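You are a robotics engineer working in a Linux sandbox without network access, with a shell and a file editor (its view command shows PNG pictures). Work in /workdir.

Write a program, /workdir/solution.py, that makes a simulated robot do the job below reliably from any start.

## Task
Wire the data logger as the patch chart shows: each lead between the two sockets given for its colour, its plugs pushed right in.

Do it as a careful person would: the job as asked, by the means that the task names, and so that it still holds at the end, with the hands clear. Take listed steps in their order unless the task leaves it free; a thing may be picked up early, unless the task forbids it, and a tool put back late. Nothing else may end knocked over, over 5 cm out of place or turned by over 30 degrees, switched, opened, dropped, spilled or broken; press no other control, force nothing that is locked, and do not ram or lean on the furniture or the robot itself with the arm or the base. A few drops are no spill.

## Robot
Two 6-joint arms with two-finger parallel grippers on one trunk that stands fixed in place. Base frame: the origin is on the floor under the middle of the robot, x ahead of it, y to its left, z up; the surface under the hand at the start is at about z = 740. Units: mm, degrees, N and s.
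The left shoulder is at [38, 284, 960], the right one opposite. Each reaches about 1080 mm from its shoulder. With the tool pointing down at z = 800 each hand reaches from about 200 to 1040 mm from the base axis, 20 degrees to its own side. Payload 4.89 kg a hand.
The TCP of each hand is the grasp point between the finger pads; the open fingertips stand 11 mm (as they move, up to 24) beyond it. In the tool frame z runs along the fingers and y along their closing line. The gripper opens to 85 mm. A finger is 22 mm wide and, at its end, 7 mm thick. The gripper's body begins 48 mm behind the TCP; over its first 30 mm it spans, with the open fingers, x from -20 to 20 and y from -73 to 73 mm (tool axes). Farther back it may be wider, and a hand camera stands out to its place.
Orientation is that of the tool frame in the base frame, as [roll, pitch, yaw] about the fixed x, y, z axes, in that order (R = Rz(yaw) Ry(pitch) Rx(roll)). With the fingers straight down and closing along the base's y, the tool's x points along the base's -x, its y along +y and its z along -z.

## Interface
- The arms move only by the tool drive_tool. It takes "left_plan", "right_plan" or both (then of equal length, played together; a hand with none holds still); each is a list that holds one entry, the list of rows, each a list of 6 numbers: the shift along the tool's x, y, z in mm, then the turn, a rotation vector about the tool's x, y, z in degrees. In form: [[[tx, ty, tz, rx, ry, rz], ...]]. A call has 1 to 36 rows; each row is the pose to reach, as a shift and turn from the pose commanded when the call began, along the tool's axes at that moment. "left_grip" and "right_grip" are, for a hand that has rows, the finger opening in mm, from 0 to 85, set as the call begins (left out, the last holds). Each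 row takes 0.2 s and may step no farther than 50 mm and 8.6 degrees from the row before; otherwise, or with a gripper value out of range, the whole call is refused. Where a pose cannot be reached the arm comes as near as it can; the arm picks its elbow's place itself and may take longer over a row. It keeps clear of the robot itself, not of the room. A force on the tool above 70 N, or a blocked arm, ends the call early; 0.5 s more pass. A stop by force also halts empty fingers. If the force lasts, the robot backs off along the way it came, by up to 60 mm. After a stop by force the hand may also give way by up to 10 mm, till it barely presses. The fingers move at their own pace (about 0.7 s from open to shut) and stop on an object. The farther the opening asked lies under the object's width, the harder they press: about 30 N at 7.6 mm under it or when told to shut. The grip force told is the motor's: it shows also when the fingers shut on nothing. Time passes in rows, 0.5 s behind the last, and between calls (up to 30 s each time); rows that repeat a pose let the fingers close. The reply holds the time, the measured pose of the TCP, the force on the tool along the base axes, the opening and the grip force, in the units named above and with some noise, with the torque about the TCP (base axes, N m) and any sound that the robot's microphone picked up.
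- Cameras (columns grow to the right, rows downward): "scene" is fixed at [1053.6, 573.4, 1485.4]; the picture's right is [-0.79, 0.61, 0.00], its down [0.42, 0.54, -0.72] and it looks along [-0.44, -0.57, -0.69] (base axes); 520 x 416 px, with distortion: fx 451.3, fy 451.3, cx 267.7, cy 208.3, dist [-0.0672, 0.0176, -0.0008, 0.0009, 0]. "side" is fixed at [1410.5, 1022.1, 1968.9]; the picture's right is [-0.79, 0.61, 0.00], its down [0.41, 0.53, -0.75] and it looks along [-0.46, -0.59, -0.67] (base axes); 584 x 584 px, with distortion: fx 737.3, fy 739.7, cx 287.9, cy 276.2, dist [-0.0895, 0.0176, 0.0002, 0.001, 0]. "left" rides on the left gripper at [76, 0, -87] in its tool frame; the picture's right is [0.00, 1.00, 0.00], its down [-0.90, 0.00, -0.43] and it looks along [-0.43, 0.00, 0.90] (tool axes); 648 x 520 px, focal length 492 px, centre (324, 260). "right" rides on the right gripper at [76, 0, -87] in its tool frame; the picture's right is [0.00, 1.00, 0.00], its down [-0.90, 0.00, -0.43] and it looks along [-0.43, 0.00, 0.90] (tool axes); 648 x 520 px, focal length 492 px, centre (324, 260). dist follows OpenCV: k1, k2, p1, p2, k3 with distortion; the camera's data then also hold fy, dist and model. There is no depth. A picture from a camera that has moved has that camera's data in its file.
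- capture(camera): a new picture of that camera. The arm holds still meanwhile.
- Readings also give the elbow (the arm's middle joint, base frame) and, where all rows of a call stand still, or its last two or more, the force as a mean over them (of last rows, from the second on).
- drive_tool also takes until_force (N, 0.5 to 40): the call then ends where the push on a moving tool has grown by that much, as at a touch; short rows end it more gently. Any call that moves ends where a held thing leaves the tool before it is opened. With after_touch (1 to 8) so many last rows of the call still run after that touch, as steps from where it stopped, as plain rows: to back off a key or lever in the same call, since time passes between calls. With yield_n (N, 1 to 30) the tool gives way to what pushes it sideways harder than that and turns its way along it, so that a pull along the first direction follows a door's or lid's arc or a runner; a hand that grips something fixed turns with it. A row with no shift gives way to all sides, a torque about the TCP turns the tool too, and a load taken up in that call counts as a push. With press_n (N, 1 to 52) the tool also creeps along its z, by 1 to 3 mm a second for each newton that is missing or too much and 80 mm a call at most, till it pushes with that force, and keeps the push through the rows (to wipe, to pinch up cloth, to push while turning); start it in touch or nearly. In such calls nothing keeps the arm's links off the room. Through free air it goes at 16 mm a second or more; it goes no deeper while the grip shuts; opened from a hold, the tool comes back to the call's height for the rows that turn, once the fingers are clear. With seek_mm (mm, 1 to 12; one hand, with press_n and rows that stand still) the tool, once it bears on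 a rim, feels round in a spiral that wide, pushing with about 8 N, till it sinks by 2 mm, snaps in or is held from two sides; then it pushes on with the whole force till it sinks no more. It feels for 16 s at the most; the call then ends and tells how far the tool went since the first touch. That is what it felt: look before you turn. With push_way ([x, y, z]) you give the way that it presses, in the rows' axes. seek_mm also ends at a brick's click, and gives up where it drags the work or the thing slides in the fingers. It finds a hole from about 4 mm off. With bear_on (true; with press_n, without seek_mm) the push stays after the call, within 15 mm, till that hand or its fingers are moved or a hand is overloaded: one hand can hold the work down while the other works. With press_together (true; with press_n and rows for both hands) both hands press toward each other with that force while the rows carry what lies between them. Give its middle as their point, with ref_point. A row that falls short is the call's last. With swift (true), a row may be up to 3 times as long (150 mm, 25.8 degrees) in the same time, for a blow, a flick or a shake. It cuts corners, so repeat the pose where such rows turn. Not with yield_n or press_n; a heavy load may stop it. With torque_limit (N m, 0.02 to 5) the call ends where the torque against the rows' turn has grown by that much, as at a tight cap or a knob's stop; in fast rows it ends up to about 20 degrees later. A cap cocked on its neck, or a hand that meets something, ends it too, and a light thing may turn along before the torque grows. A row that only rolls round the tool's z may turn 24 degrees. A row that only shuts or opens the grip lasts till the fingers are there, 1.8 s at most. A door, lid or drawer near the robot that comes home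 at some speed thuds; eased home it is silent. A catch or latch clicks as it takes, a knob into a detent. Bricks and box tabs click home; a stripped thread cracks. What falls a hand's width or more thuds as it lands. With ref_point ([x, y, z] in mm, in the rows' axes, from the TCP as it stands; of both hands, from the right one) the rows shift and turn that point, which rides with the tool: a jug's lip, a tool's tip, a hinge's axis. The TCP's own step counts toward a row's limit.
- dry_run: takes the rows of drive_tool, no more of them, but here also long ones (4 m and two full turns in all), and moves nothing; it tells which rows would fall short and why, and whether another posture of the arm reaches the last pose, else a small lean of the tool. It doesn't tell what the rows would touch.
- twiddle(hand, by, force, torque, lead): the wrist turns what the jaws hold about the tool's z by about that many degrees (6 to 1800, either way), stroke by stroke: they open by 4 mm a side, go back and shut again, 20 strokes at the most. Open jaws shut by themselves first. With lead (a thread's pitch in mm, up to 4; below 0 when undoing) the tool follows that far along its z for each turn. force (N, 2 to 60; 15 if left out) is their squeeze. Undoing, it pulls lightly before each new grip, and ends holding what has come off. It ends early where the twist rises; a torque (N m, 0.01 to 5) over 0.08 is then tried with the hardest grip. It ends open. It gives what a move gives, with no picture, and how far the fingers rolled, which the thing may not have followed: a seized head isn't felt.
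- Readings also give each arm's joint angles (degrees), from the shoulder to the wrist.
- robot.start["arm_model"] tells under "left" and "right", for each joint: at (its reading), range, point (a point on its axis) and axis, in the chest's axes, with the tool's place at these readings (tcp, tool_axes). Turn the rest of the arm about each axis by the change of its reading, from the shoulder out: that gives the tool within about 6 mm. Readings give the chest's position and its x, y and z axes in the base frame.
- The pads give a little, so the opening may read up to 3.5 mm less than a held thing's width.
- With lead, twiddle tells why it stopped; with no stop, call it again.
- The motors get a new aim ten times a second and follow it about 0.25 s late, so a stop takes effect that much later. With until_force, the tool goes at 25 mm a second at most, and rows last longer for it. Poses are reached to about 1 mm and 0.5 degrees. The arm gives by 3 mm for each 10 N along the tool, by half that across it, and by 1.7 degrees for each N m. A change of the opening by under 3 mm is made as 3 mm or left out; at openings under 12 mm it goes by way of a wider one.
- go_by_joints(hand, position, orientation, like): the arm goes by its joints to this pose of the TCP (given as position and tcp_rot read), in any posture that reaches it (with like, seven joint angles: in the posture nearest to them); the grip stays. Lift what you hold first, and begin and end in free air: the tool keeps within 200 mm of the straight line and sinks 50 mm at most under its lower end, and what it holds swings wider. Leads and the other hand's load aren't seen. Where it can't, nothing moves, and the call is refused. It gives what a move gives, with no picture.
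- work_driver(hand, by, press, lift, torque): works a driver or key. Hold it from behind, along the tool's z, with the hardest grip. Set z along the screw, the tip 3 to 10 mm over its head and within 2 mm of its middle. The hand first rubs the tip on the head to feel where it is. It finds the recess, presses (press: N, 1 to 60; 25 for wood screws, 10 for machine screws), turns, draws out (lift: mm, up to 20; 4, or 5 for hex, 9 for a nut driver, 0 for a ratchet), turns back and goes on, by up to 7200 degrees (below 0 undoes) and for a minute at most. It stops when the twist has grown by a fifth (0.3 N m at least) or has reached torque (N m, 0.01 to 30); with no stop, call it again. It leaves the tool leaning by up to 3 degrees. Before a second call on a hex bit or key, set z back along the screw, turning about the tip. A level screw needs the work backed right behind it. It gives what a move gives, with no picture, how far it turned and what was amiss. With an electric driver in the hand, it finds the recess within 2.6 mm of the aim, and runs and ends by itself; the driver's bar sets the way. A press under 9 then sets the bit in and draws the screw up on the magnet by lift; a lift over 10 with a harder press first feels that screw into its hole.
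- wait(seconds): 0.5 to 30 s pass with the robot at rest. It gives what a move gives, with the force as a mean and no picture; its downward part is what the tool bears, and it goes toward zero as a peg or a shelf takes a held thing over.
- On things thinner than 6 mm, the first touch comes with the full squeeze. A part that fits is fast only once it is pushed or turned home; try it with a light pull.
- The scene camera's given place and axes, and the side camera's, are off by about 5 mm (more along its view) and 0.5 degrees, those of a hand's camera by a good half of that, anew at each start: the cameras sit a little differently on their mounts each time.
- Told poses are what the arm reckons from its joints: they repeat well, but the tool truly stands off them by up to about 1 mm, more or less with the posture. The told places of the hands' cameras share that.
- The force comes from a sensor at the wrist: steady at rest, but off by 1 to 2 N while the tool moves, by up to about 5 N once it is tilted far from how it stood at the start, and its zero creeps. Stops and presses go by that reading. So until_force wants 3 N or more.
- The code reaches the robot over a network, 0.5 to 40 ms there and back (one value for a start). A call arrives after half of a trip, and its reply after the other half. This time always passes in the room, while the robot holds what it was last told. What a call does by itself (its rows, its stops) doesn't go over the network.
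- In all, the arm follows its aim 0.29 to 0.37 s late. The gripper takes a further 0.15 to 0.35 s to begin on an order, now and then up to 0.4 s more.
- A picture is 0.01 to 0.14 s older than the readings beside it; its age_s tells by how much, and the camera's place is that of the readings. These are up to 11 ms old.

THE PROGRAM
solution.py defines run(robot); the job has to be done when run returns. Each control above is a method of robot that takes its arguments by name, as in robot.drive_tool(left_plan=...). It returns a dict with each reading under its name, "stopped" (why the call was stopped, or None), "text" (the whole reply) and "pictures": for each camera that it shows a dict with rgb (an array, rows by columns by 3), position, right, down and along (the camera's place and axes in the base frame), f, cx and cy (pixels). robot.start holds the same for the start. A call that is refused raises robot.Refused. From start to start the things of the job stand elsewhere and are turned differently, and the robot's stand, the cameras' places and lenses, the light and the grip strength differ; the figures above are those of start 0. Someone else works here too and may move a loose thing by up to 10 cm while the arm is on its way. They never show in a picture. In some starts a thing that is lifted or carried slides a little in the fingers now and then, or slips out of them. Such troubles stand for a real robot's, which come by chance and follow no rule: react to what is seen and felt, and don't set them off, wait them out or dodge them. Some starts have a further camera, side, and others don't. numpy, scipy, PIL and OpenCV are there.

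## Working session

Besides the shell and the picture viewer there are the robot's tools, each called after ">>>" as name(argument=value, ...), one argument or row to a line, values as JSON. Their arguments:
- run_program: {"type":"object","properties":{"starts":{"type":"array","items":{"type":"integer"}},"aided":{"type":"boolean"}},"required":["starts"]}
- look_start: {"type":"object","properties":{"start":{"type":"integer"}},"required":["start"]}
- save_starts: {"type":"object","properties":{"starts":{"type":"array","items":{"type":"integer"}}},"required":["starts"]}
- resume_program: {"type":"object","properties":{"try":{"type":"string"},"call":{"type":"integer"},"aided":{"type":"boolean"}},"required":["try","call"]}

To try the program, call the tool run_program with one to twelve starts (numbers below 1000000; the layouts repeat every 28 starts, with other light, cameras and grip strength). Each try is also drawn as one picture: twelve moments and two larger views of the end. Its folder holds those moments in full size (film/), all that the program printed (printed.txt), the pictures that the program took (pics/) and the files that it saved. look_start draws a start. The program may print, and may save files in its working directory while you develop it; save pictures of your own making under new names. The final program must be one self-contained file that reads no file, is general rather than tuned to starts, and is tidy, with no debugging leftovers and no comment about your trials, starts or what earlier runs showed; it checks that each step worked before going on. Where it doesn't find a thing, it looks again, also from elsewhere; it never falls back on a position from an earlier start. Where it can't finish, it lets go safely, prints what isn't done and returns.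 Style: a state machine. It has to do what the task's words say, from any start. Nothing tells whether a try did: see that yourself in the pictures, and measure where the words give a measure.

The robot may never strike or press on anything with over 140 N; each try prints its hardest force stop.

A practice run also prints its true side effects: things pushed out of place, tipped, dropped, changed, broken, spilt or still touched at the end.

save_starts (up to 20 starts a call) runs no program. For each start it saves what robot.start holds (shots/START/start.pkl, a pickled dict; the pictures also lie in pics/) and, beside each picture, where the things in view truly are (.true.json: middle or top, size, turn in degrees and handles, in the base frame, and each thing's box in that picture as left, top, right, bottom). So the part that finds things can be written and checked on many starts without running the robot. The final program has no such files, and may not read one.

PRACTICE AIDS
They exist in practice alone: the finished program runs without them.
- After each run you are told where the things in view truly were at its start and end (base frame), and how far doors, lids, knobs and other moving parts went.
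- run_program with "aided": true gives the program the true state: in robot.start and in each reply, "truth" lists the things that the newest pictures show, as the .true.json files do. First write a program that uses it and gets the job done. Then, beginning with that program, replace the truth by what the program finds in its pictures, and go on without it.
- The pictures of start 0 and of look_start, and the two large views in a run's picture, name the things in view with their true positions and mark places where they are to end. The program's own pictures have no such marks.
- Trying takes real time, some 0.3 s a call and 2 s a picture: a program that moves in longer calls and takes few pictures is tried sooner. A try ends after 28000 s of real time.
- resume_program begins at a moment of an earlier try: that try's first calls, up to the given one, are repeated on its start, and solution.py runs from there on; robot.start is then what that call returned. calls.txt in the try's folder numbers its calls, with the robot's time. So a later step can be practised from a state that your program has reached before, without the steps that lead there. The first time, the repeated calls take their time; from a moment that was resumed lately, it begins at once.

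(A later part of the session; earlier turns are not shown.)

View /workdir/runs/013_start4/film.png

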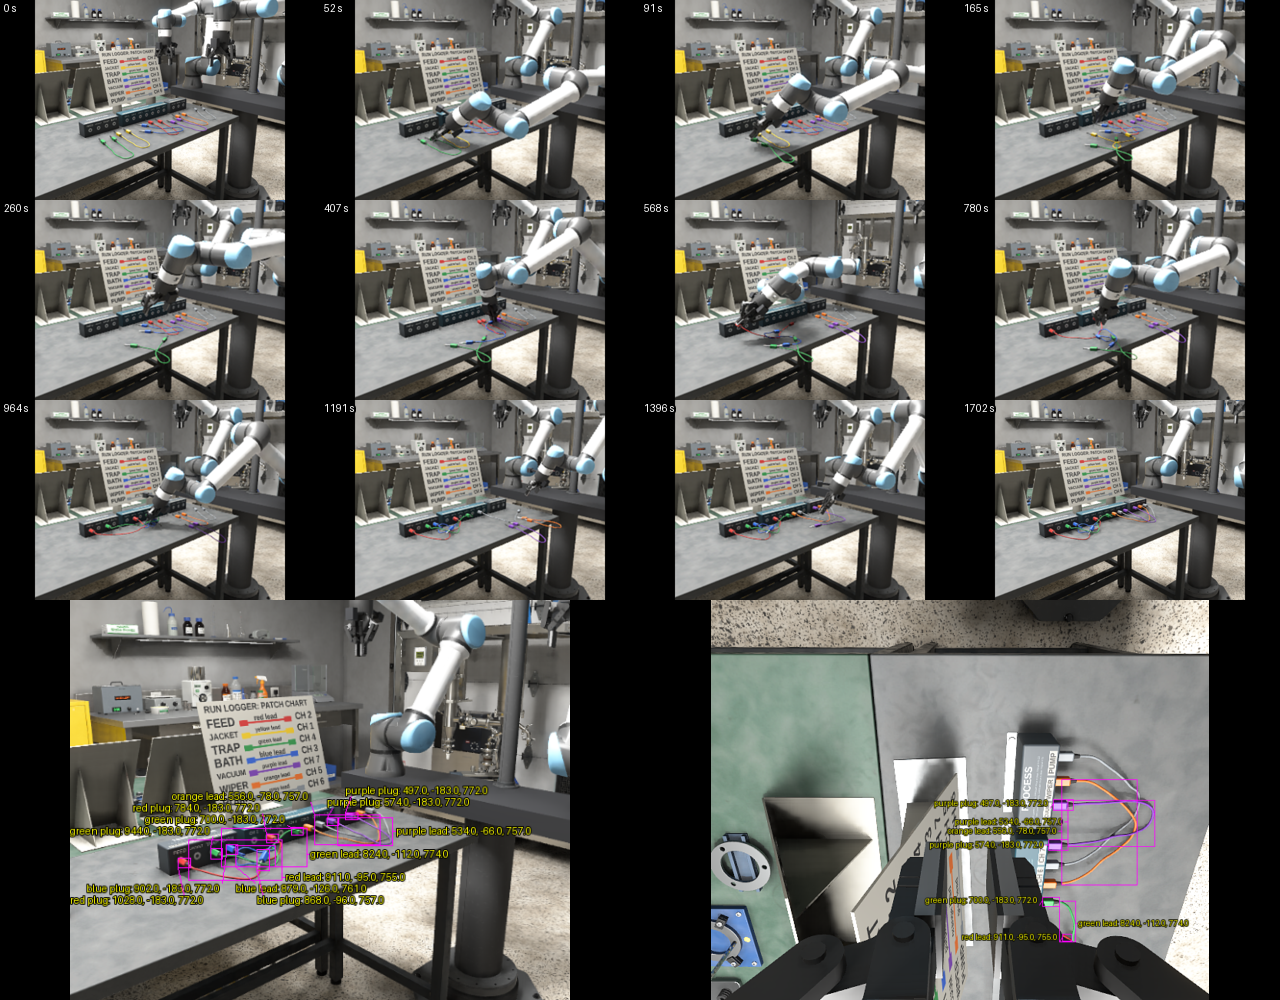

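```bash
cd /workdir && cat dev/pic.py; sed -n '/#61 /,/#104 /p' runs/013_start4/log.txt | cut -c1-200
```

```text
# python dev/pic.py RUN n1,n2 [scale] [crop x0,y0,x1,y1]: pictures of calls, with the held plug / plug drawn
exec(open('/workdir/dev/lib.py').read())
run=sys.argv[1];S=snaps(run);k=float(sys.argv[3]) if len(sys.argv)>3 else 1
crop=[int(x) for x in sys.argv[4].split(',')] if len(sys.argv)>4 else None
ims=[]
for n in map(int,sys.argv[2].split(',')):
    s=next((s for s in S if s['n']>=n),S[-1]);v=runview(run,n,s);im=cv2.resize(bgr(v),None,fx=k,fy=k,interpolation=cv2.INTER_CUBIC)
    if s['state'] in('aim','grip') and s['held']: draw(im,Pose(*s['pose']).holding(Plug(*s['held'])),v,k=k)
    elif s['state']=='approach': draw(im,Plug(*s['pick']),v,k=k)
    elif s['plug']: draw(im,Plug(*s['plug']),v,k=k)
    if s['state']=='aim':
        row=Row(s['row_here'],s['row'][1])
        for p in v.project(row.sockets): cv2.drawMarker(im,tuple(np.round((p+.5)*k-.5).astype(int)),(0,255,0),0,8,1)
    if crop: im=im[int(crop[1]*k):int(crop[3]*k),int(crop[0]*k):int(crop[2]*k)].copy()
    ims.append(label(im,f"#{n} {s['state']} socket {s['socket']}"))
show(ims,min(len(ims),3 if len(ims)!=4 else 2))
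   #61 capture
   loose red(357,60,-5) red(311,38,-2) orange(536,65,0) orange(484,65,-0) yellow(102,61,-3) yellow(154,64,-2) green(179,209,-23) green(69,209,31) blue(212,129,35) blue(253,52,25) purple(449,108,6) pur
[choose] t=109.1
=== socket 1 yellow aside
[study] t=109.1
   #62 t112.2 l rows8 {'left_grip': 85.0} [912.7, -47.9, 864.0] f [0.96, -0.11, 0.36] w 85.2 0.0
   #63 capture
[find_rest] t=112.2
   #64 t115.3 l rows8 {'left_grip': 85.0} [744.9, 18.9, 930.3] f [0.07, 0.34, 0.09] w 85.2 0.0
   #65 capture
   left Grasp(along=-21, pitch=50, yaw=15, roll=0, lift=1.3) direct False crossings [] yellow(101,61,-2) rest yellow(243,235,35) ERR [1.2 0.6 1.2] yaw 0.6 tilt est -0.3 true 0 at [926.0, -121.0, 747.0
[approach] t=115.3
   #66 t119.0 l rows9 {'left_grip': 26.4} [918.6, -69.7, 825.2] f [0.5, -0.4, 0.5] w 26.8 0.1
   #67 capture
   [ 926.3 -126.7  748.1] ERR [0.7 0.5 1.2] yaw 0.5 tilt est -1.4 true 0 at [926.0, -121.0, 747.0]
[grip] t=119.0
   #68 t120.2 l rows2  [921.5, -79.7, 802.5] f [0.4, -0.2, 0.6] w 26.8 0.0
   #69 t122.9 l rows10 {'until_force': 6} [924.9, -96.1, 766.2] f [0.6, 0.1, 0.8] w 26.8 0.0
   #70 t124.9 l rows4 {'left_grip': 0.0} [924.9, -96.0, 766.5] f [0.52, 0.05, 1.28] w 14.0 39.8
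   #71 capture
   held [ 6.   0.2 35.9] [35.5 -0.1 45. ] ERR [0.9 0.1 1.3] yaw 0.5 tilt est -1.4 true 0 at [930.0, -121.0, 747.0] rowshift None
[lift] t=124.9
   #72 t126.2 l rows2 {'until_force': 14.0} [925.6, -96.7, 767.4] f [0.5, -0.1, 0.5] w 14.0 39.3
   #73 t128.2 l rows5 {'until_force': 14.0} [924.5, -95.8, 798.3] f [1.0, -0.4, -0.4] w 14.0 39.9
[shift] t=128.2
   #74 t137.9 l rows23 {'until_force': 14.0} [773.3, 63.0, 800.7] f [0.8, -0.7, -0.2] w 14.0 39.4
   #75 t140.0 l rows5 {'until_force': 14.0} [766.5, 73.6, 771.8] f [0.5, -0.8, 0.5] w 14.0 40.1
[put_down] t=140.0
   #76 t141.3 l rows3 {'until_force': 6} [766.7, 73.7, 766.5] f [0.6, -0.7, 0.8] w 14.0 39.5
   #77 t143.1 l rows4 {'left_grip': 26.4} [766.7, 73.7, 766.5] f [0.35, -0.69, 0.69] w 26.8 0.0
   #78 t146.6 l rows10 {'until_force': 10} [751.0, 96.9, 824.7] f [0.4, -0.8, -0.1] w 26.8 0.0
   #79 t149.0 l rows9 {'left_grip': 85.0} [766.9, 116.8, 895.0] f [0.1, 0.11, -0.27] w 85.2 0.1
   #80 capture
   loose red(357,60,-5) red(311,38,-2) orange(536,65,0) orange(484,65,-0) yellow(258,223,2) yellow(154,63,-3) green(200,223,-41) green(69,209,31) blue(212,129,35) blue(253,52,25) purple(449,108,6) pur
[choose] t=149.0
=== socket 1 yellow aside
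[study] t=149.0
   #81 t152.2 l rows8 {'left_grip': 85.0} [875.7, -43.3, 863.5] f [1.02, -0.3, 0.35] w 85.2 0.1
   #82 capture
[choose] t=152.2
[search] t=152.2
   #83 t155.1 l rows8 {'left_grip': 85.0} [734.0, 58.9, 894.6] f [-0.29, -0.01, 0.72] w 85.2 0.0
   #84 capture
   loose red(358,60,-5) red(311,37,-2) orange(536,65,0) orange(484,65,-0) yellow(258,223,2) yellow(145,112,13) green(200,223,-41) green(69,209,31) blue(211,128,36) blue(253,52,25) purple(449,108,6) pu
[choose] t=155.1
=== socket 1 yellow aside
[study] t=155.1
   #85 t158.2 l rows7 {'left_grip': 85.0} [850.2, 12.8, 858.0] f [0.98, -0.16, -0.04] w 85.2 0.1
   #86 capture
[find_rest] t=158.2
   #87 t161.6 l rows7 {'left_grip': 85.0} [707.6, 18.9, 930.2] f [0.21, 0.29, -0.27] w 85.2 0.1
   #88 capture
   left Grasp(along=-21, pitch=30, yaw=0, roll=0, lift=1.3) direct False crossings [] yellow(145,112,13) rest yellow(384,230,0) ERR [1.5 0.2 1.2] yaw 0.3 tilt est -0.4 true 0 at [881.0, -70.0, 747.0]
[approach] t=161.6
   #89 t165.2 l rows8 {'left_grip': 21.0} [872.8, -34.0, 830.8] f [0.5, 0.4, 0.0] w 21.2 0.0
   #90 capture
   [882.5 -76.1 747.8] ERR [1.3 0.  1. ] yaw 0.3 tilt est -1.9 true 0 at [881.0, -70.0, 747.0]
[grip] t=165.2
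   #91 t166.4 l rows2  [874.0, -40.2, 807.5] f [0.4, 0.5, 0.2] w 21.2 0.0
   #92 t169.1 l rows10 {'until_force': 6} [876.7, -49.7, 768.8] f [0.1, -0.2, 0.2] w 21.2 0.0
   #93 t171.2 l rows4 {'left_grip': 0.0} [876.7, -49.7, 768.9] f [0.35, -0.06, 0.24] w 14.0 40.1
   #94 capture
   held [12.1  0.1 32.2] [48.5 -0.1 30.5] ERR [0.8 0.4 0.3] yaw 0.3 tilt est -2.2 true 0 at [881.0, -70.0, 747.0] rowshift None
[lift] t=171.2
   #95 t172.4 l rows2 {'until_force': 14.0} [876.6, -49.6, 769.8] f [0.3, -0.3, -0.3] w 14.0 39.2
   #96 t174.4 l rows5 {'until_force': 14.0} [877.0, -50.0, 800.4] f [0.8, -0.1, -0.8] w 14.0 39.3
[shift] t=174.4
   #97 t185.5 l rows27 {'until_force': 14.0} [642.9, 56.3, 803.6] f [0.6, -0.3, -0.3] w 14.0 40.2
   #98 t187.6 l rows5 {'until_force': 14.0} [644.1, 68.6, 774.8] f [0.2, 0.0, 0.2] w 14.0 40.3
[put_down] t=187.6
   #99 t188.9 l rows3 {'until_force': 6} [644.2, 68.7, 770.0] f [0.6, 0.2, 0.8] w 14.0 40.0
   #100 t190.7 l rows4 {'left_grip': 21.0} [644.2, 68.7, 770.0] f [0.54, -0.01, 0.53] w 20.8 0.1 heard: thud, thud
   #101 t194.2 l rows10 {'until_force': 10} [644.1, 86.4, 832.6] f [0.5, -0.1, -0.5] w 20.8 0.1
   #102 t195.8 l rows5 {'left_grip': 85.0} [643.9, 116.5, 894.0] f [0.18, 0.18, -0.1] w 84.8 0.0
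   #103 capture
   loose red(358,60,-5) red(311,37,-2) orange(536,65,0) orange(484,65,-0) green(199,223,-40) green(69,209,31) blue(211,128,36) blue(253,52,24) purple(449,108,6) purple(397,113,6) grey(709,76,-29) grey
[choose] t=195.8
[search] t=195.8
   #104 t199.4 l rows10 {'left_grip': 85.0} [906.4, 33.9, 912.5] f [0.83, -0.42, 0.51] w 84.8 0.0
```

```bash
cd /workdir && python dev/pic.py 013_start4 65,80,84,88,103,105 0.8
```

```text
(no output)
```

View /workdir/view/a.png

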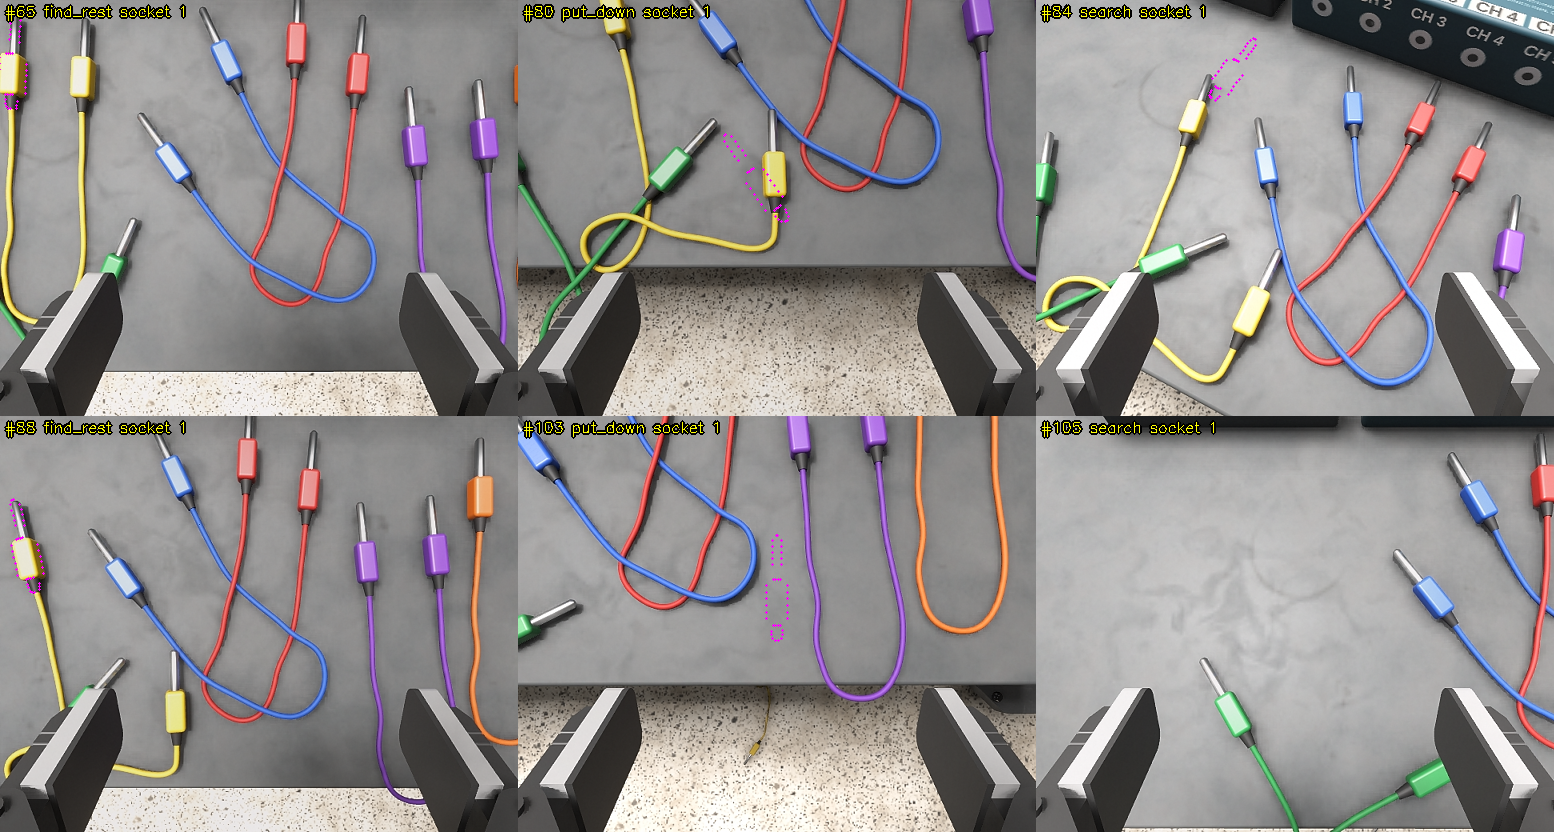

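```bash
cd /workdir && grep -n "capture" runs/013_start11/log.txt | awk '{print $2}' | tr -d '#' | tr '\n' ' ' | cut -c1-900; python dev/pic.py 013_start11 132,172,241,262,378,616 0.8
```

```text
3 5 7 9 11 13 15 17 19 21 23 27 36 38 40 42 46 55 57 59 61 65 74 76 78 80 84 93 95 97 99 103 112 114 116 118 122 131 133 135 137 141 147 154 156 158 160 164 173 175 177 181 187 196 198 200 204 210 218 220 222 226 232 239 241 243 245 249 258 260 262 264 274 276 278 288 290 292 294 296 298 308 310 312 316 322 331 333 335 337 341 347 354 356 358 362 368 376 378 380 390 392 394 396 398 400 410 412 414 418 424 426 428 430 432 445 447 449 453 459 467 469 471 473 477 486 488 490 492 496 505 507 509 513 519 528 530 532 536 542 550 552 554 558 564 572 574 576 580 586 595 597 599 603 614 616 618 622 628 639 641 643 645 647 649 651 653 655 657 659 661 663 665 667 669 671 673 675 677 679 681 683 685 687 689 691 693 695 697 699 701 703 705 707 709 711 713 715 717 719 721 723 725 727 729 731 733 735 
```

View /workdir/view/a.png

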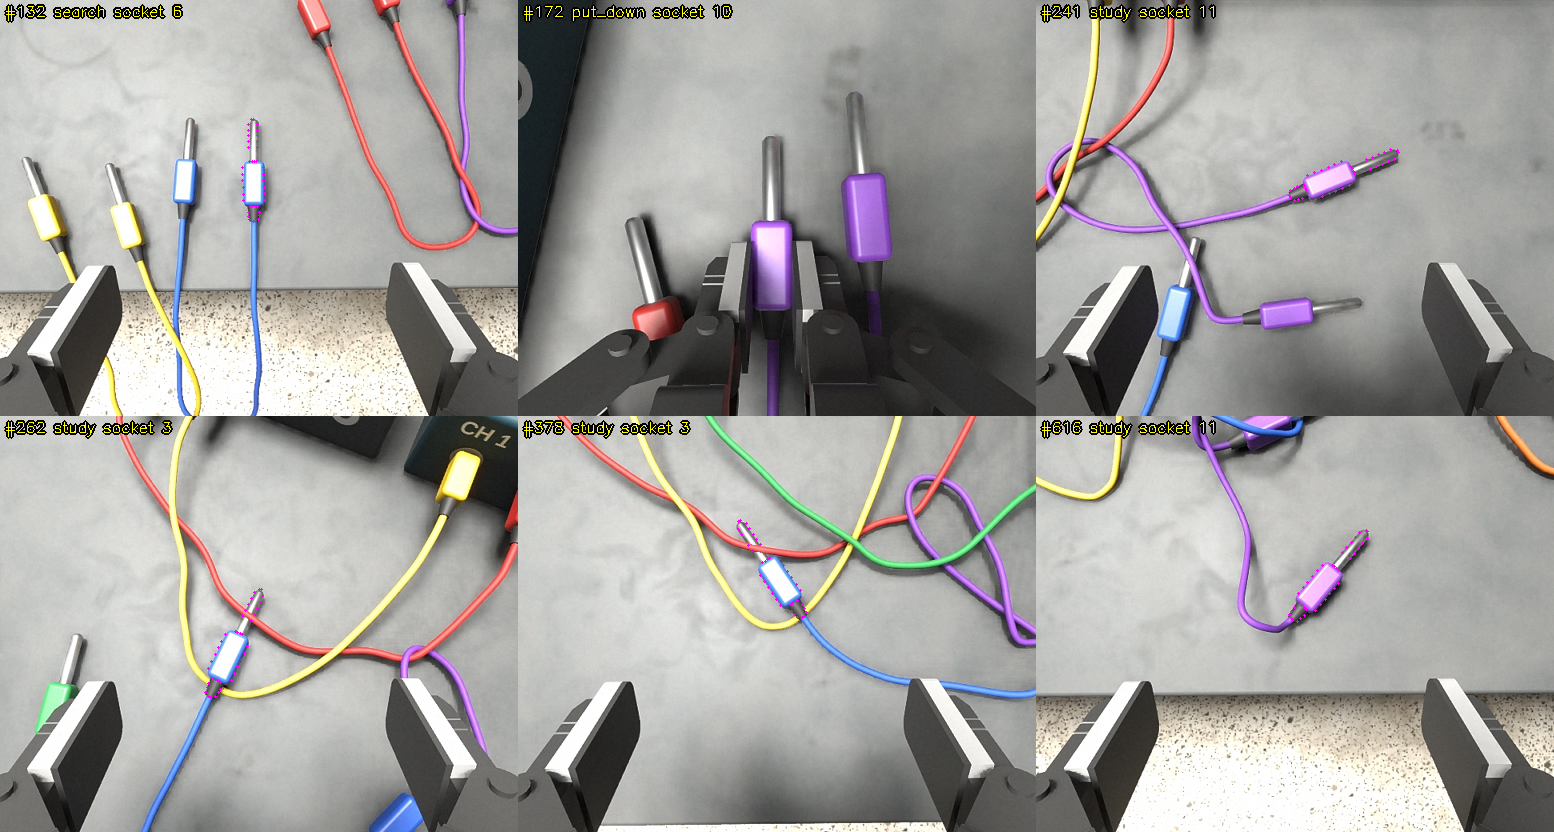

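```bash
cd /workdir && sed -n '/#262 /,/#276 /p' runs/013_start11/log.txt | cut -c1-190; sed -n '/#410 /,/#422 /p' runs/013_start11/log.txt | cut -c1-190;  sed -n '/#603 /,/#612 /p' runs/013_start11/log.txt | cut -c1-190
```

```text
   #262 capture
[find_rest] t=506.6
   #263 t510.5 l rows7 {'left_grip': 85.0} [854.3, 119.2, 928.9] f [-0.18, -0.52, 0.39] w 85.1 0.0
   #264 capture
   left Grasp(along=-60.0, pitch=8, yaw=0, roll=0.0, lift=0.2) direct False crossings [-39. -38. -37. -36. -35. -34. -33. -32. -31. -30. -29. -28. -27. -26.   6.   7.   8.   9.  10.  11.  12
[approach] t=510.5
   #265 t513.8 l rows6 {'left_grip': 14.0} [854.5, 125.1, 830.7] f [-0.1, -0.5, 0.6] w 13.7 0.1
   [854.2  57.4 747.3] ERR [ 0.7 -1.8  0.3] yaw -0.5 tilt est 0.0 true 1 at [856.0, 63.0, 747.0]
[grip] t=513.8
   #266 t514.9 l rows2  [854.6, 122.1, 805.4] f [0.0, 0.1, 1.2] w 13.7 0.1
   #267 t517.4 l rows9 {'until_force': 6} [854.6, 120.5, 766.3] f [0.4, 0.0, 1.2] w 13.7 0.1
   #268 t519.3 l rows4 {'left_grip': 0.0} [854.7, 120.5, 766.3] f [0.82, 0.06, 1.17] w 3.2 31.7
   held [59.8 -0.1 27.7] [56.7  0.1  8.2] ERR [ 0.7 -1.8  0.4] yaw -0.5 tilt est -0.0 true 1 at [856.0, 63.0, 747.0] rowshift [0. 0. 0.]
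[lift] t=519.3
   #269 t521.2 l rows10 {'until_force': 14.0} [854.7, 135.2, 767.8] f [0.8, -7.7, 1.0] w 3.2 31.3 stopped in row 4 (left hand): TOUCH
[put_down] t=521.2
   #270 t522.3 l rows2 {'until_force': 6} [854.3, 135.0, 765.3] f [0.5, -8.8, 1.8] w 3.2 31.4
   #271 t525.5 l rows4 {'left_grip': 14.0} [853.8, 131.4, 765.9] f [0.23, -0.64, 0.59] w 14.4 0.0
   #272 t529.0 l rows10 {'until_force': 10} [854.7, 141.6, 829.2] f [0.0, -0.2, 0.0] w 14.4 0.1
      SHORT by 5.0 mm 1.6 deg
   #273 t531.1 l rows7 {'left_grip': 85.0} [854.8, 146.9, 893.6] f [0.47, -0.99, 0.44] w 85.1 0.1
   #274 capture
   loose orange(558,72,15) orange(508,86,15) green(42,213,15) green(-45,204,26) blue(123,141,1) blue(249,189,-25) purple(342,199,-87) purple(392,233,-74) grey(645,92,6) grey(697,86,4)
[choose] t=531.1
=== socket 3 blue aside
[study] t=531.1
   #275 t533.7 l rows4 {'left_grip': 85.0} [853.2, 135.7, 863.1] f [0.73, -0.42, 0.3] w 85.1 0.1
   #276 capture
   #410 capture
   loose orange(508,86,15) orange(558,71,15) blue(166,132,32) purple(326,182,-74) purple(375,223,-76) grey(697,86,6) grey(646,90,10)
[choose] t=817.7
=== socket 3 blue seat
[study] t=817.7
   #411 t820.2 l rows4 {'left_grip': 85.0} [788.7, 120.1, 862.4] f [0.15, -0.71, 1.03] w 85.1 0.0
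   #412 capture
   left Grasp(along=-25, pitch=30, yaw=0, roll=0, lift=5.0) direct True crossings [-10.  -9.  -8.  -7.  -6.  -5.  -4.  -3.  -2.  -1.   0.   1.   2.   3.   4.   5.   6.   7.   8.   9.  10.  1
[approach] t=820.2
   #413 t824.7 l rows8 {'left_grip': 21.0} [785.5, 85.2, 834.8] f [-1.1, -1.0, 1.5] w 21.7 0.1
   #414 capture
   [810.5  44.7 746.8] ERR [-0.6 -1.  -0. ] yaw 0.1 tilt est -2.7 true 1 at [809.0, 49.0, 747.0]
[grip] t=824.7
   #415 t825.9 l rows2  [788.6, 79.1, 809.3] f [-0.6, 0.1, 1.3] w 21.7 0.1
   #416 t828.5 l rows9 {'until_force': 6} [793.6, 71.6, 772.3] f [-1.1, -0.7, 2.4] w 21.7 0.2
   #417 t830.4 l rows4 {'left_grip': 0.0} [793.6, 71.8, 772.5] f [-1.35, -0.82, 2.2] w 14.1 32.0
   #418 capture
   held [15.2  0.9 37.9] [48.4  0.3 30.7] ERR [ 0.  -1.   0.4] yaw -0.2 tilt est -2.5 true 0 at [808.0, 49.0, 747.0] rowshift [0. 0. 0.]
[lift] t=830.4
   #419 t832.6 l rows7 {'until_force': 14.0} [780.0, 88.3, 776.5] f [-0.6, -0.2, 0.9] w 14.1 32.3 stopped in row 4 (left hand): TOUCH
[put_down] t=832.6
   #420 t833.9 l rows2 {'until_force': 6} [780.4, 87.5, 775.6] f [-1.0, -1.4, 3.5] w 14.1 31.3 stopped in row 2 (left hand): TOUCH
   #421 t835.8 l rows4 {'left_grip': 21.1} [780.3, 87.3, 775.0] f [-0.66, -0.45, 1.49] w 20.7 0.0
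   #422 t839.4 l rows10 {'until_force': 10} [771.2, 102.3, 837.2] f [-0.5, -0.4, 0.3] w 20.7 0.0
   #603 capture
   held [13.1 -0.2 32.5] [48.4 -0.  30.6] ERR [ 1.2 -0.4 -0.2] yaw 0.0 tilt est -2.3 true 3 at [690.0, 130.0, 747.0] rowshift [-0.1 -0.2  0. ]
[lift] t=1201.0
   #604 t1202.3 l rows2 {'until_force': 14.0} [710.9, 133.1, 769.5] f [1.7, 0.1, 0.6] w 14.1 31.6
   #605 t1204.4 l rows5 {'until_force': 14.0} [711.1, 133.3, 799.3] f [1.6, -0.3, -0.7] w 14.1 31.7
[carry] t=1204.4
   #606 t1211.0 l rows16 {'until_force': 14.0} [711.0, 26.0, 892.1] f [1.1, 0.7, -0.2] w 14.1 32.2
   #607 t1222.9 l rows29 {'until_force': 14.0} [453.2, 4.8, 838.4] f [9.0, -1.7, -0.8] w 14.1 31.7 stopped in row 29 (left hand): TOUCH
[take_back] t=1222.9
   #608 t1234.3 l rows28 {'until_force': 14.0} [709.6, 26.6, 889.8] f [1.1, 0.0, 0.3] w 14.1 32.1
   #609 t1240.8 l rows15 {'until_force': 14.0} [711.9, 133.3, 799.8] f [0.7, -0.3, 0.4] w 14.1 31.7
[put_down] t=1240.8
   #610 t1243.2 l rows8 {'until_force': 6} [711.5, 133.7, 768.8] f [2.1, -0.5, 1.3] w 14.1 31.8
   #611 t1245.9 l rows4 {'left_grip': 21.1} [711.6, 133.8, 768.9] f [1.4, 0.31, 0.77] w 19.6 5.8
   #612 t1249.4 l rows10 {'until_force': 10} [728.2, 135.5, 831.7] f [1.2, -0.3, -0.3] w 19.6 6.1
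```

```bash
cd /workdir && for s in 2 3 5 6 8 9 10 12 17; do echo "=== $s"; grep -vE "stud (rest )?l\(-[0-9]+,[0-9]+,-?[0-9]+,[0-9]+,[0-9.]+\)(>\([-0-9,]+\))? appr grip 14.[0-9] lift (shif put_|carr aim ente push chec -?0\.[0-9]) *$" runs/013_start$s/trace.txt | cut -c1-170; done
```

```text
=== 2
find read sear 
#110 0 red(310,98,10): stud l(-21,30,0,0,1.3) appr grip 14.1 lift carr aim ente push chec -1.0 
#131 5 red(361,89,10): stud 
#221 2 green(-27,166,4): stud 
#331 8~ orange(521,97,21): stud sear 
#419 8 orange(497,210,24): stud 
#488 10 purple(379,213,23): stud l(-21,30,-15,0,1.3) appr grip 14.1 lift carr aim ente push chec 0.2 insp fini
=== 3
find read sear 
#190 5 red(363,60,-0): stud 
#256 7 green(83,212,1): stud 
#319 2 green(-29,214,31): stud 
#321 2 green(63,230,76): stud sear 
#368 6 blue(232,211,0): stud 
#431 8~ orange(527,90,1): stud rest l(16,8,0,0,1.3)>(528,212,0) appr grip 6.5 lift shif put_ 
#449 12~ orange(573,134,10): stud rest l(16,8,0,0,1.3)>(571,213,15) appr grip 6.5 lift shif put_ 
#578 10 purple(355,203,25): stud l(-21,30,-30,0,1.3) appr grip 14.0 lift carr aim ente push chec -0.0 insp fini
=== 5
find read sear sear 
#173 5 red(368,70,-5): stud 
#218 4 yellow(137,211,8): stud rest l(-60,8,0,0,0.2)>(129,70,0) appr grip 3.2 lift shif put_ 
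#299 2 green(-26,126,2): stud sear 
#565 10 purple(342,172,18): stud l(-21,30,-15,0,1.3) appr grip 14.0 lift carr aim ente push chec 0.3 insp fini
=== 6
find read sear sear 
#55 4~ yellow(138,107,-19): stud rest l(16,8,0,0,1.3)>(181,213,-15) appr grip 6.4 lift shif put_ 
#132 5 red(360,61,10): stud sear 
#260 7 green(28,190,-53): stud rest l(-21,8,15,14,1.3)>(52,161,15) appr grip 14.8 lift shif put_ sear 
#304 2 green(-38,110,6): stud sear 
#308 2 green(55,145,72): stud l(-21,30,-15,0,5.0) appr grip 14.0 lift carr aim ente with take put_ 
#335 2 green(52,143,72): stud rest l(16,8,-20,0,1.3)>(88,71,15) appr grip 6.4 lift shif put_ 
#566 11 purple(440,206,46): stud sear 
#613 10 purple(340,152,43): stud l(-21,30,0,0,1.3) appr grip 14.0 lift carr aim ente push chec 0.0 insp fini
=== 8
find read sear sear sear 
#57 1~ yellow(70,181,5): stud rest l(23,30,0,0,1.3)>(105,212,0) appr grip 6.4 lift shif put_ 
#154 5 red(356,82,-10): stud 
#200 4 yellow(147,212,3): stud 
#244 2 green(-36,129,-6): stud 
#347 8~ orange(504,142,-2): stud rest l(16,8,0,0,1.3)>(503,230,0) appr grip 6.4 lift shif put_ 
#469 8 orange(488,223,25): stud l(-21,15,-30,0,5.0) appr grip 14.0 lift carr aim ente push chec 0.9 rese push chec -0.1 
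#525 10 purple(375,212,-1): stud l(-21,30,-15,0,1.3) appr grip 14.0 lift carr aim ente push chec 0.1 insp fini
=== 9
find read sear sear 
#133 3~ blue(184,189,9): stud rest l(23,20,0,0,1.3)>(214,212,0) appr grip 6.5 lift shif put_ 
#173 5 red(359,82,-3): stud 
#261 2 green(-3,213,14): stud 
#406 8~ orange(479,180,37): stud rest l(23,8,0,0,1.3)>(513,212,0) appr grip 6.5 lift shif put_ 
#550 10 purple(382,195,18): stud l(-21,30,-15,0,1.3) appr grip 14.0 lift carr aim ente push chec -0.4 insp fini
=== 10
find read sear 
#15 2~ green(5,53,7): stud rest l(-21,30,15,0,1.3)>(-8,217,35) appr grip 13.9 lift shif put_ 
#34 7~ green(58,48,7): stud rest l(-21,30,0,0,1.3)>(55,213,15) appr grip 13.9 lift shif put_ 
#53 1~ yellow(99,97,13): stud rest l(-21,30,0,0,1.3)>(113,212,0) appr grip 13.9 lift shif put_ 
#72 4~ yellow(150,97,12): stud rest l(-21,30,0,0,1.3)>(169,212,0) appr grip 13.9 lift shif put_ 
#91 3~ blue(209,72,16): stud rest l(-21,30,0,0,1.3)>(217,212,0) appr grip 13.9 lift shif put_ 
#110 3~ blue(142,156,49): stud rest l(-12,30,0,0,1.3)>(213,212,0) appr grip 13.9 lift shif put_ 
#129 3~ blue(143,165,49): stud rest l(16,8,0,0,1.3)>(213,212,0) appr grip 6.5 lift shif put_ 
#147 6~ blue(259,58,16): stud rest l(-21,30,0,0,1.3)>(266,212,0) appr grip 13.9 lift shif put_ 
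#166 0 red(304,80,9): stud l(-21,30,0,0,1.3) appr grip 13.9 lift carr aim ente push chec -0.1 
#189 5 red(356,72,8): stud 
#191 5 red(264,99,-71): stud l(-21,30,0,0,1.3) appr grip 13.9 lift carr aim ente push chec -0.2 
#212 4 yellow(156,213,13): stud l(-25,30,-30,0,5.0) appr grip 13.9 lift carr aim ente push chec -0.0 
#233 1 yellow(89,207,19): stud l(-21,30,-15,0,1.3) appr grip 13.9 lift carr aim ente push chec 0.1 
#256 3~ blue(226,189,-9): stud rest l(-21,30,0,0,1.3)>(203,212,0) appr grip 13.9 lift shif put_ 
#275 7 green(54,212,14): stud l(-21,30,0,0,1.3) appr grip 13.9 lift carr aim ente push chec -0.1 
#296 2 green(5,224,7): stud 
#298 2 green(85,199,80): stud l(-21,30,-15,0,1.3) appr grip 13.9 lift carr aim ente push chec -0.1 
#319 6 blue(268,212,-2): stud l(-21,30,0,0,1.3) appr grip 13.9 lift carr aim ente push chec -0.1 
#340 3 blue(210,203,-2): stud l(-21,30,0,0,1.3) appr grip 13.9 lift carr aim ente push chec -0.1 
#363 10~ purple(401,83,1): stud rest l(-21,30,0,0,1.3)>(402,212,0) appr grip 13.9 lift shif put_ 
#382 11~ purple(453,83,1): stud rest l(-21,30,0,0,1.3)>(458,212,0) appr grip 13.9 lift shif put_ 
#401 8~ orange(522,90,4): stud rest l(-12,30,0,0,1.3)>(517,231,15) appr grip 13.9 lift shif put_ 
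#420 12~ orange(570,138,15): stud rest l(-21,30,-15,0,1.3)>(570,212,0) appr grip 13.9 lift shif put_ 
#439 9 grey(646,85,-15): stud l(-21,30,0,0,1.3) appr grip 13.9 lift carr aim ente push chec -0.1 
#460 13 grey(696,101,-18): stud l(-21,30,0,0,1.3) appr grip 13.9 lift carr aim ente push chec -0.4 
#485 12 orange(569,212,2): stud l(-21,30,-15,0,1.3) appr grip 13.9 lift carr aim ente push chec -0.1 
#508 8 orange(498,222,26): stud rest l(23,8,-20,0,1.3)>(479,70,0) appr grip 6.5 lift shif put_ 
#526 8 orange(477,66,17): stud l(-21,30,0,0,1.3) appr grip 13.9 lift carr aim ente push chec -0.2 
#547 11 purple(457,211,1): stud l(-21,30,0,0,1.3) appr grip 13.9 lift carr aim ente push chec -0.4 
#570 10 purple(366,197,15): stud l(-21,30,-15,0,1.3) appr grip 13.9 lift carr aim ente push chec -0.1 insp fini
=== 12
find read sear sear sear 
#57 4~ yellow(132,165,23): stud rest l(16,8,0,0,1.3)>(175,212,0) appr grip 6.3 lift shif put_ 
#134 5 red(338,73,-3): stud 
#178 1 yellow(116,202,14): stud 
#262 2 green(-28,80,-4): stud sear 
#268 2 green(29,115,76): stud rest l(23,20,-20,0,1.3)>(90,71,15) appr grip 6.3 lift shif put_ 
#471 12 orange(563,212,1): stud rest l(-50,8,0,0,0.2)>(534,100,0) appr grip 6.9 lift shif put_ 
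#553 10 purple(413,205,15): stud l(-21,30,-15,0,1.3) appr grip 14.1 lift carr aim ente push chec -0.6 insp fini
=== 17
find read sear sear 
#95 1~ yellow(63,186,19): stud rest l(23,8,0,0,1.3)>(97,213,15) appr grip 6.4 lift shif put_ 
#229 5 red(366,50,1): stud sear 
#256 4 yellow(148,212,9): stud sear 
#327 2 green(-12,211,25): stud 
#413 12~ orange(544,136,12): stud sear 
#508 8 orange(466,206,21): stud l(-21,30,-30,0,5.0) appr grip 14.0 lift carr aim ente with take put_ 
#599 10 purple(302,163,58): stud l(-21,30,0,0,1.3) appr grip 14.0 lift carr aim ente push chec 0.7 insp fini
```

```bash
cd /workdir && cut -c1-150 runs/013_start20/trace.txt | sed 's/stud //; s/appr grip/g/; s/lift shif put_/LAID/; s/lift carr aim ente push chec/SEAT/'; grep -n "thud" -B6 runs/013_start20/log.txt | cut -c1-170
```

```text
find read sear sear 
#17 2~ green(61,171,2): sear 
#27 2~ green(62,171,3): rest l(-100,20,20,0,0.2)>(46,235,35) g 2.5 LAID 
#44 1~ yellow(76,51,-0): rest l(-21,50,30,0,1.3)>(179,217,35) g 14.5 LAID 
#63 7~ green(112,171,19): sear 
#67 7~ green(112,171,18): sear 
#71 7~ green(113,171,18): rest l(-21,30,0,0,5.0)>(113,235,35) g 14.0 LAID 
#90 1~ yellow(125,56,8): rest l(-21,30,0,0,1.3)>(244,213,15) g 14.0 LAID sear sear sear 
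#131 3~ blue(209,111,9): rest l(-21,30,0,0,1.3)>(181,212,0) g 14.0 LAID 
#150 9~ grey(72,183,-16): 
#152 6~ blue(272,169,-174): rest l(-21,30,0,0,1.3)>(326,212,0) g 14.0 LAID 
#171 9~ grey(341,185,-7): rest l(23,20,0,0,1.3)>(434,213,-15) g 0.0 let_ 
#182 9~ grey(342,185,-7): sear 
#186 0 red(295,63,8): l(-21,22,-15,0,1.3) g 14.0 SEAT 2.4 rese push chec -0.1 
#227 5 red(350,61,-1): l(-21,30,15,0,1.3) g 14.0 SEAT -0.4 
#250 1 yellow(213,270,21): sear 
#254 6~ blue(160,97,38): rest l(-12,30,0,0,1.3)>(330,212,0) g 14.0 LAID 
#273 1 yellow(212,268,21): rest l(23,8,0,0,1.3)>(231,131,15) g 6.5 LAID 
#291 9~ grey(110,165,76): rest l(-12,30,0,0,5.0)>(104,231,15) g 1.5 let_ 
#302 9~ grey(72,134,51): rest l(-12,40,-30,0,5.0)>(104,231,15) g 14.0 LAID sear sear 
#329 9~ grey(130,184,-25): sear 
#345 4 yellow(228,188,-15): 
#347 9~ grey(81,179,-9): 
#349 1 yellow(188,215,18): rest l(16,8,0,0,1.3)>(286,130,0) g 6.5 LAID sear 
#369 1 yellow(324,109,-32): l(-21,30,0,0,5.0) g 19.5 let_ 
#380 1 yellow(278,135,8): 
#384 3~ blue(129,158,67): rest l(-110,8,-20,0,0.2)>(134,235,35) g 3.2 LAID 
#401 1 yellow(271,246,-17): rest l(23,8,0,0,1.3)>(233,131,15) g 6.0 LAID 
#419 1 yellow(228,134,20): l(-21,30,-15,0,1.3) g 14.0 SEAT 0.1 
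#444 4 yellow(301,131,-47): sear 
#450 4 yellow(93,8,-63): rest 
#452 9~ grey(90,72,-146): rest l(-12,8,30,14,1.3)>(155,161,15) g 21.5 let_ 
#465 4 yellow(91,16,-55): rest l(-12,8,15,14,1.3)>(221,213,-15) g 14.0 LAID 
#488 4 yellow(236,215,-64): 
#493 6~ blue(273,127,-70): rest l(-21,15,15,0,1.3)>(306,213,-15) g 14.0 LAID 
#512 2 green(68,144,58): l(-21,30,-15,0,5.0) g 14.0 SEAT -0.1 sear sear 
#552 3~ blue(25,64,43): rest l(-25,50,-15,14,1.3)>(125,230,0) g 14.5 LAID 
#570 3~ blue(22,47,44): rest l(-110,30,0,0,0.2)>(116,231,15) g 13.5 
#578 3~ blue(21,50,50): rest l(-100,30,0,0,0.2)>(116,231,15) g 14.0 
#586 3~ blue(23,49,42): 
#588 9~ grey(153,153,87): 
#590 7 green(-84,244,99): rest l(-120,30,-20,0,0.2)>(94,235,35) g 2.8 LAID 
#609 7 green(23,257,85): 
#611 4~ yellow(138,124,-77): 
#613 7 green(23,257,85): l(-21,30,-30,0,1.3) g 14.0 SEAT -0.1 sear 
#636 6 blue(322,167,-157): 
#638 4~ yellow(238,75,-14): rest l(-50,8,0,0,0.2)>(229,212,0) g 14.5 
#646 4~ yellow(239,75,-19): rest l(-21,30,0,0,5.0)>(237,212,0) g 14.0 LAID sear 
#667 4~ yellow(229,188,11): 
#669 6 blue(208,111,-17): 
#671 4~ yellow(230,188,10): rest l(-21,30,0,0,5.0)>(179,231,15) g 19.5 let_ 
#682 4~ yellow(229,187,11): rest l(16,8,0,0,1.3)>(162,213,15) g 6.0 LAID 
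#700 6 blue(69,126,98): rest l(-12,30,-45,0,5.0)>(98,235,35) g 14.0 LAID 
#719 3 blue(87,253,90): 
#721 4~ yellow(240,145,11): 
#723 3 blue(87,253,90): l(-21,30,-30,0,1.3) g 14.0 SEAT 0.0 sear 
#746 6 blue(35,67,63): rest l(-160,30,-20,0,0.2)>(93,235,35) g 2.5 lift put_ 
#762 6 blue(88,46,38): rest l(-60,20,0,0,0.2)>(97,235,35) g 14.0 
#770 6 blue(88,45,37): rest l(-50,30,0,0,0.2)>(96,235,35) g 4.0 LAID 
#787 6 blue(113,52,-126): rest l(-100,20,0,0,0.2)>(97,235,35) g 2.8 lift put_ 
#801 6 blue(96,37,46): rest 
#803 6 blue(147,85,-138): rest l(-80,30,0,0,0.2)>(100,217,35) g 3.2 LAID 
#820 6 blue(121,209,91): 
#822 10~ purple(409,88,-2): rest l(-21,30,0,0,1.3)>(408,212,0) g 14.0 LAID 
#841 11~ purple(461,90,-2): rest l(-21,30,0,0,1.3)>(468,212,0) g 14.0 LAID 
#860 8~ orange(528,62,6): rest l(16,8,0,0,1.3)>(516,212,0) g 6.5 LAID 
#878 8~ orange(459,168,50): rest l(23,8,-20,0,1.3)>(514,230,0) g 6.5 LAID 
#896 12~ orange(580,57,6): rest l(16,8,0,0,1.3)>(584,212,0) g 6.5 LAID 
#914 9 grey(622,147,17): l(-21,30,0,0,1.3) g 14.0 SEAT -0.0 
#935 13 grey(674,140,9): l(-21,30,0,0,1.3) g 14.0 SEAT -0.5 
#957 12 orange(582,212,1): l(-21,30,0,0,5.0) g 14.0 SEAT -0.1 
#978 8 orange(478,213,15): l(-21,30,-15,0,5.0) g 14.0 SEAT -0.1 
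#999 11 purple(452,218,15): l(-21,30,0,0,1.3) g 14.0 SEAT -0.1 
#1020 10 purple(384,205,20): l(-21,30,-30,0,1.3) g 14.0 SEAT 0.0 
#1042 4 yellow(187,231,-50): l(-21,30,15,0,1.3) g 14.0 SEAT 0.2 
#1063 6 blue(118,208,96): 
#1065 6 blue(200,94,18): rest l(-12,30,0,0,5.0)>(209,190,0) appr 
#1071 6 blue(192,100,34): rest l(-50,8,180,0,0.2)>(225,165,35) g 5.5 LAID 
#1090 6 blue(150,208,162): rest l(-140,8,180,0,0.2)>(189,191,15) g 0.0 let_ 
#1103 6 blue(118,209,149): 
#1108 6 blue(220,167,-106): rest l(16,8,0,0,1.3)>(197,231,-15) appr 
#1114 6 blue(219,168,-99): rest l(23,8,0,0,1.3)>(198,231,-15) appr 
#1120 6 blue(219,167,-103): rest l(-12,15,30,14,1.3)>(197,231,-15) g 14.0 LAID 
#1140 6 blue(207,221,-35): l(-21,30,0,0,5.0) g 14.0 SEAT -0.2 insp fini
1962-[find_rest] t=2212.8
1963-   #1093 t2216.4 l rows5 {'left_grip': 85.0} [836.3, 10.1, 915.8] f [4.2, -29.01, -23.24] w 82.5 0.0
1964-      SHORT by 16.2 mm 2.8 deg
1965-   #1094 capture
1966-   left Grasp(along=-140.0, pitch=8, yaw=180, roll=0.0, lift=0.2) direct False crossings [-40. -39. -38. -37. -36. -35. -34. -33. -32. -31. -30. -29. -28. -27. -26. 
1967-[approach] t=2216.4
1968:   #1095 t2223.4 l rows28  [275.1, 309.5, 1247.7] f [1.2, 0.0, 0.6] w 85.2 0.1 heard: thud
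```

```bash
cd /workdir && sed -n '/#160 /,/#180 /p' runs/013_start6/log.txt | cut -c1-150 | sed 's/left hand out of reach, approached as far as the arm can/OOR/'; grep -c "out of reach" runs/013_*/log.txt; grep -h "SHORT" runs/013_*/log.txt | awk '{print int($3/3)*3}' | sort -n | uniq -c; grep -A3 "^164\b\|^#164\b" runs/013_start6/calls.txt | cut -c1-600
```

```text
   #160 t307.6 l rows10 {'left_grip': 85.0} [805.9, 255.3, 860.8] f [-2.67, -2.07, -0.45] w 85.3 0.1
   #161 capture
[find_rest] t=307.6
   #162 t311.6 l rows6 {'left_grip': 85.0} [842.9, 168.4, 928.8] f [-2.34, -1.96, -0.19] w 85.3 0.1
   #163 capture
   left Grasp(along=-12, pitch=22, yaw=-155, roll=14, lift=5.0) direct False crossings [] yellow(180,212,-11) rest yellow(134,191,-15) ERR [ 1.  -0.4 
[approach] t=311.6
   #164 t316.4 l rows20 {'left_grip': 30.0} [828.7, 170.0, 893.0] f [1.4, 0.1, -1.1] w 30.0 0.1 left hand out of reach, approached as far as the arm c
   #165 t317.3 l rows16 {'left_grip': 30.0} [827.3, 171.2, 890.7] f [-0.2, 0.0, 0.4] w 30.0 0.1 left hand out of reach, approached as far as the arm c
      SHORT by 53.1 mm 89.2 deg
   #166 capture
   [798.  174.7 744.5] ERR [-0.2 -0.1 -1.8] yaw 0.5 tilt est -8.4 true 0 at [799.0, 179.0, 747.0]
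[grip] t=317.3
   #167 t318.6 l rows14  [823.6, 172.5, 885.0] f [0.4, -0.7, -0.1] w 30.0 0.1 OOR: row 2 (row 2: 
      SHORT by 71.6 mm 83.1 deg
   #168 t324.1 l rows24 {'until_force': 6} [807.9, 183.0, 774.9] f [1.4, 0.7, 0.8] w 30.0 0.0
   #169 t326.1 l rows4 {'left_grip': 0.0} [808.2, 182.9, 776.2] f [1.72, 1.04, 2.1] w 14.4 37.6
   #170 capture
   held [-19.4  -0.9  24.9] [-53.1  -1.9 -21.6] ERR [ 0.2 -1.9 -1.1] yaw 1.4 tilt est 0.6 true -1 at [803.0, 178.0, 748.0] rowshift [-0.   0.3 -0.1]
[lift] t=326.1
   #171 t327.4 l rows2 {'until_force': 14.0} [808.3, 183.0, 776.4] f [1.8, 1.2, 0.8] w 14.4 38.0
   #172 t329.6 l rows5 {'until_force': 14.0} [807.6, 182.7, 807.7] f [1.5, 0.9, 0.1] w 14.4 38.2
[shift] t=329.6
   #173 t332.7 l rows7 {'until_force': 14.0} [850.5, 147.2, 811.3] f [1.7, 1.8, 0.3] w 14.4 37.4
   #174 t334.8 l rows5 {'until_force': 14.0} [853.0, 159.1, 783.0] f [1.8, 1.9, -0.7] w 14.4 38.4
[put_down] t=334.8
   #175 t336.1 l rows3 {'until_force': 6} [852.8, 159.2, 776.3] f [1.4, 1.5, 1.9] w 14.4 37.7
   #176 t338.2 l rows4 {'left_grip': 30.0} [852.7, 159.1, 776.8] f [1.47, 1.32, 1.66] w 30.0 0.1
   #177 t341.7 l rows10 {'until_force': 10} [856.8, 144.7, 839.2] f [1.5, 1.7, -0.2] w 30.0 0.0
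   #178 t343.4 l rows20 {'left_grip': 85.0} [855.7, 145.6, 855.0] f [1.9, 1.8, 0.1] w 85.3 0.0 left hand out of reach, approached as far as the arm ca
   #179 t344.3 l rows18 {'left_grip': 85.0} [855.5, 146.5, 855.3] f [1.7, 1.6, 0.3] w 85.3 0.1 left hand out of reach, approached as far as the arm ca
   #180 t345.2 l rows18 {'left_grip': 85.0} [854.3, 148.1, 855.3] f [1.1, 1.5, 0.3] w 85.3 0.1 left hand out of reach, approached as far as the arm ca
runs/013_start10/log.txt:0
runs/013_start11/log.txt:0
runs/013_start12/log.txt:0
runs/013_start17/log.txt:0
runs/013_start2/log.txt:0
runs/013_start20/log.txt:3
runs/013_start3/log.txt:0
runs/013_start4/log.txt:1
runs/013_start5/log.txt:1
runs/013_start6/log.txt:39
runs/013_start8/log.txt:0
runs/013_start9/log.txt:0
     26 3
      5 6
    160 9
      4 12
      2 15
      2 18
      1 27
      2 30
      2 39
      1 51
      1 69
164 316.4 s drive_tool
165 317.3 s drive_tool
166 317.3 s capture
167 318.6 s drive_tool
```

```bash
cd /workdir && python dev/pic.py 013_start20 19,133,152,173,293,1092 0.8
```

```text
(no output)
```

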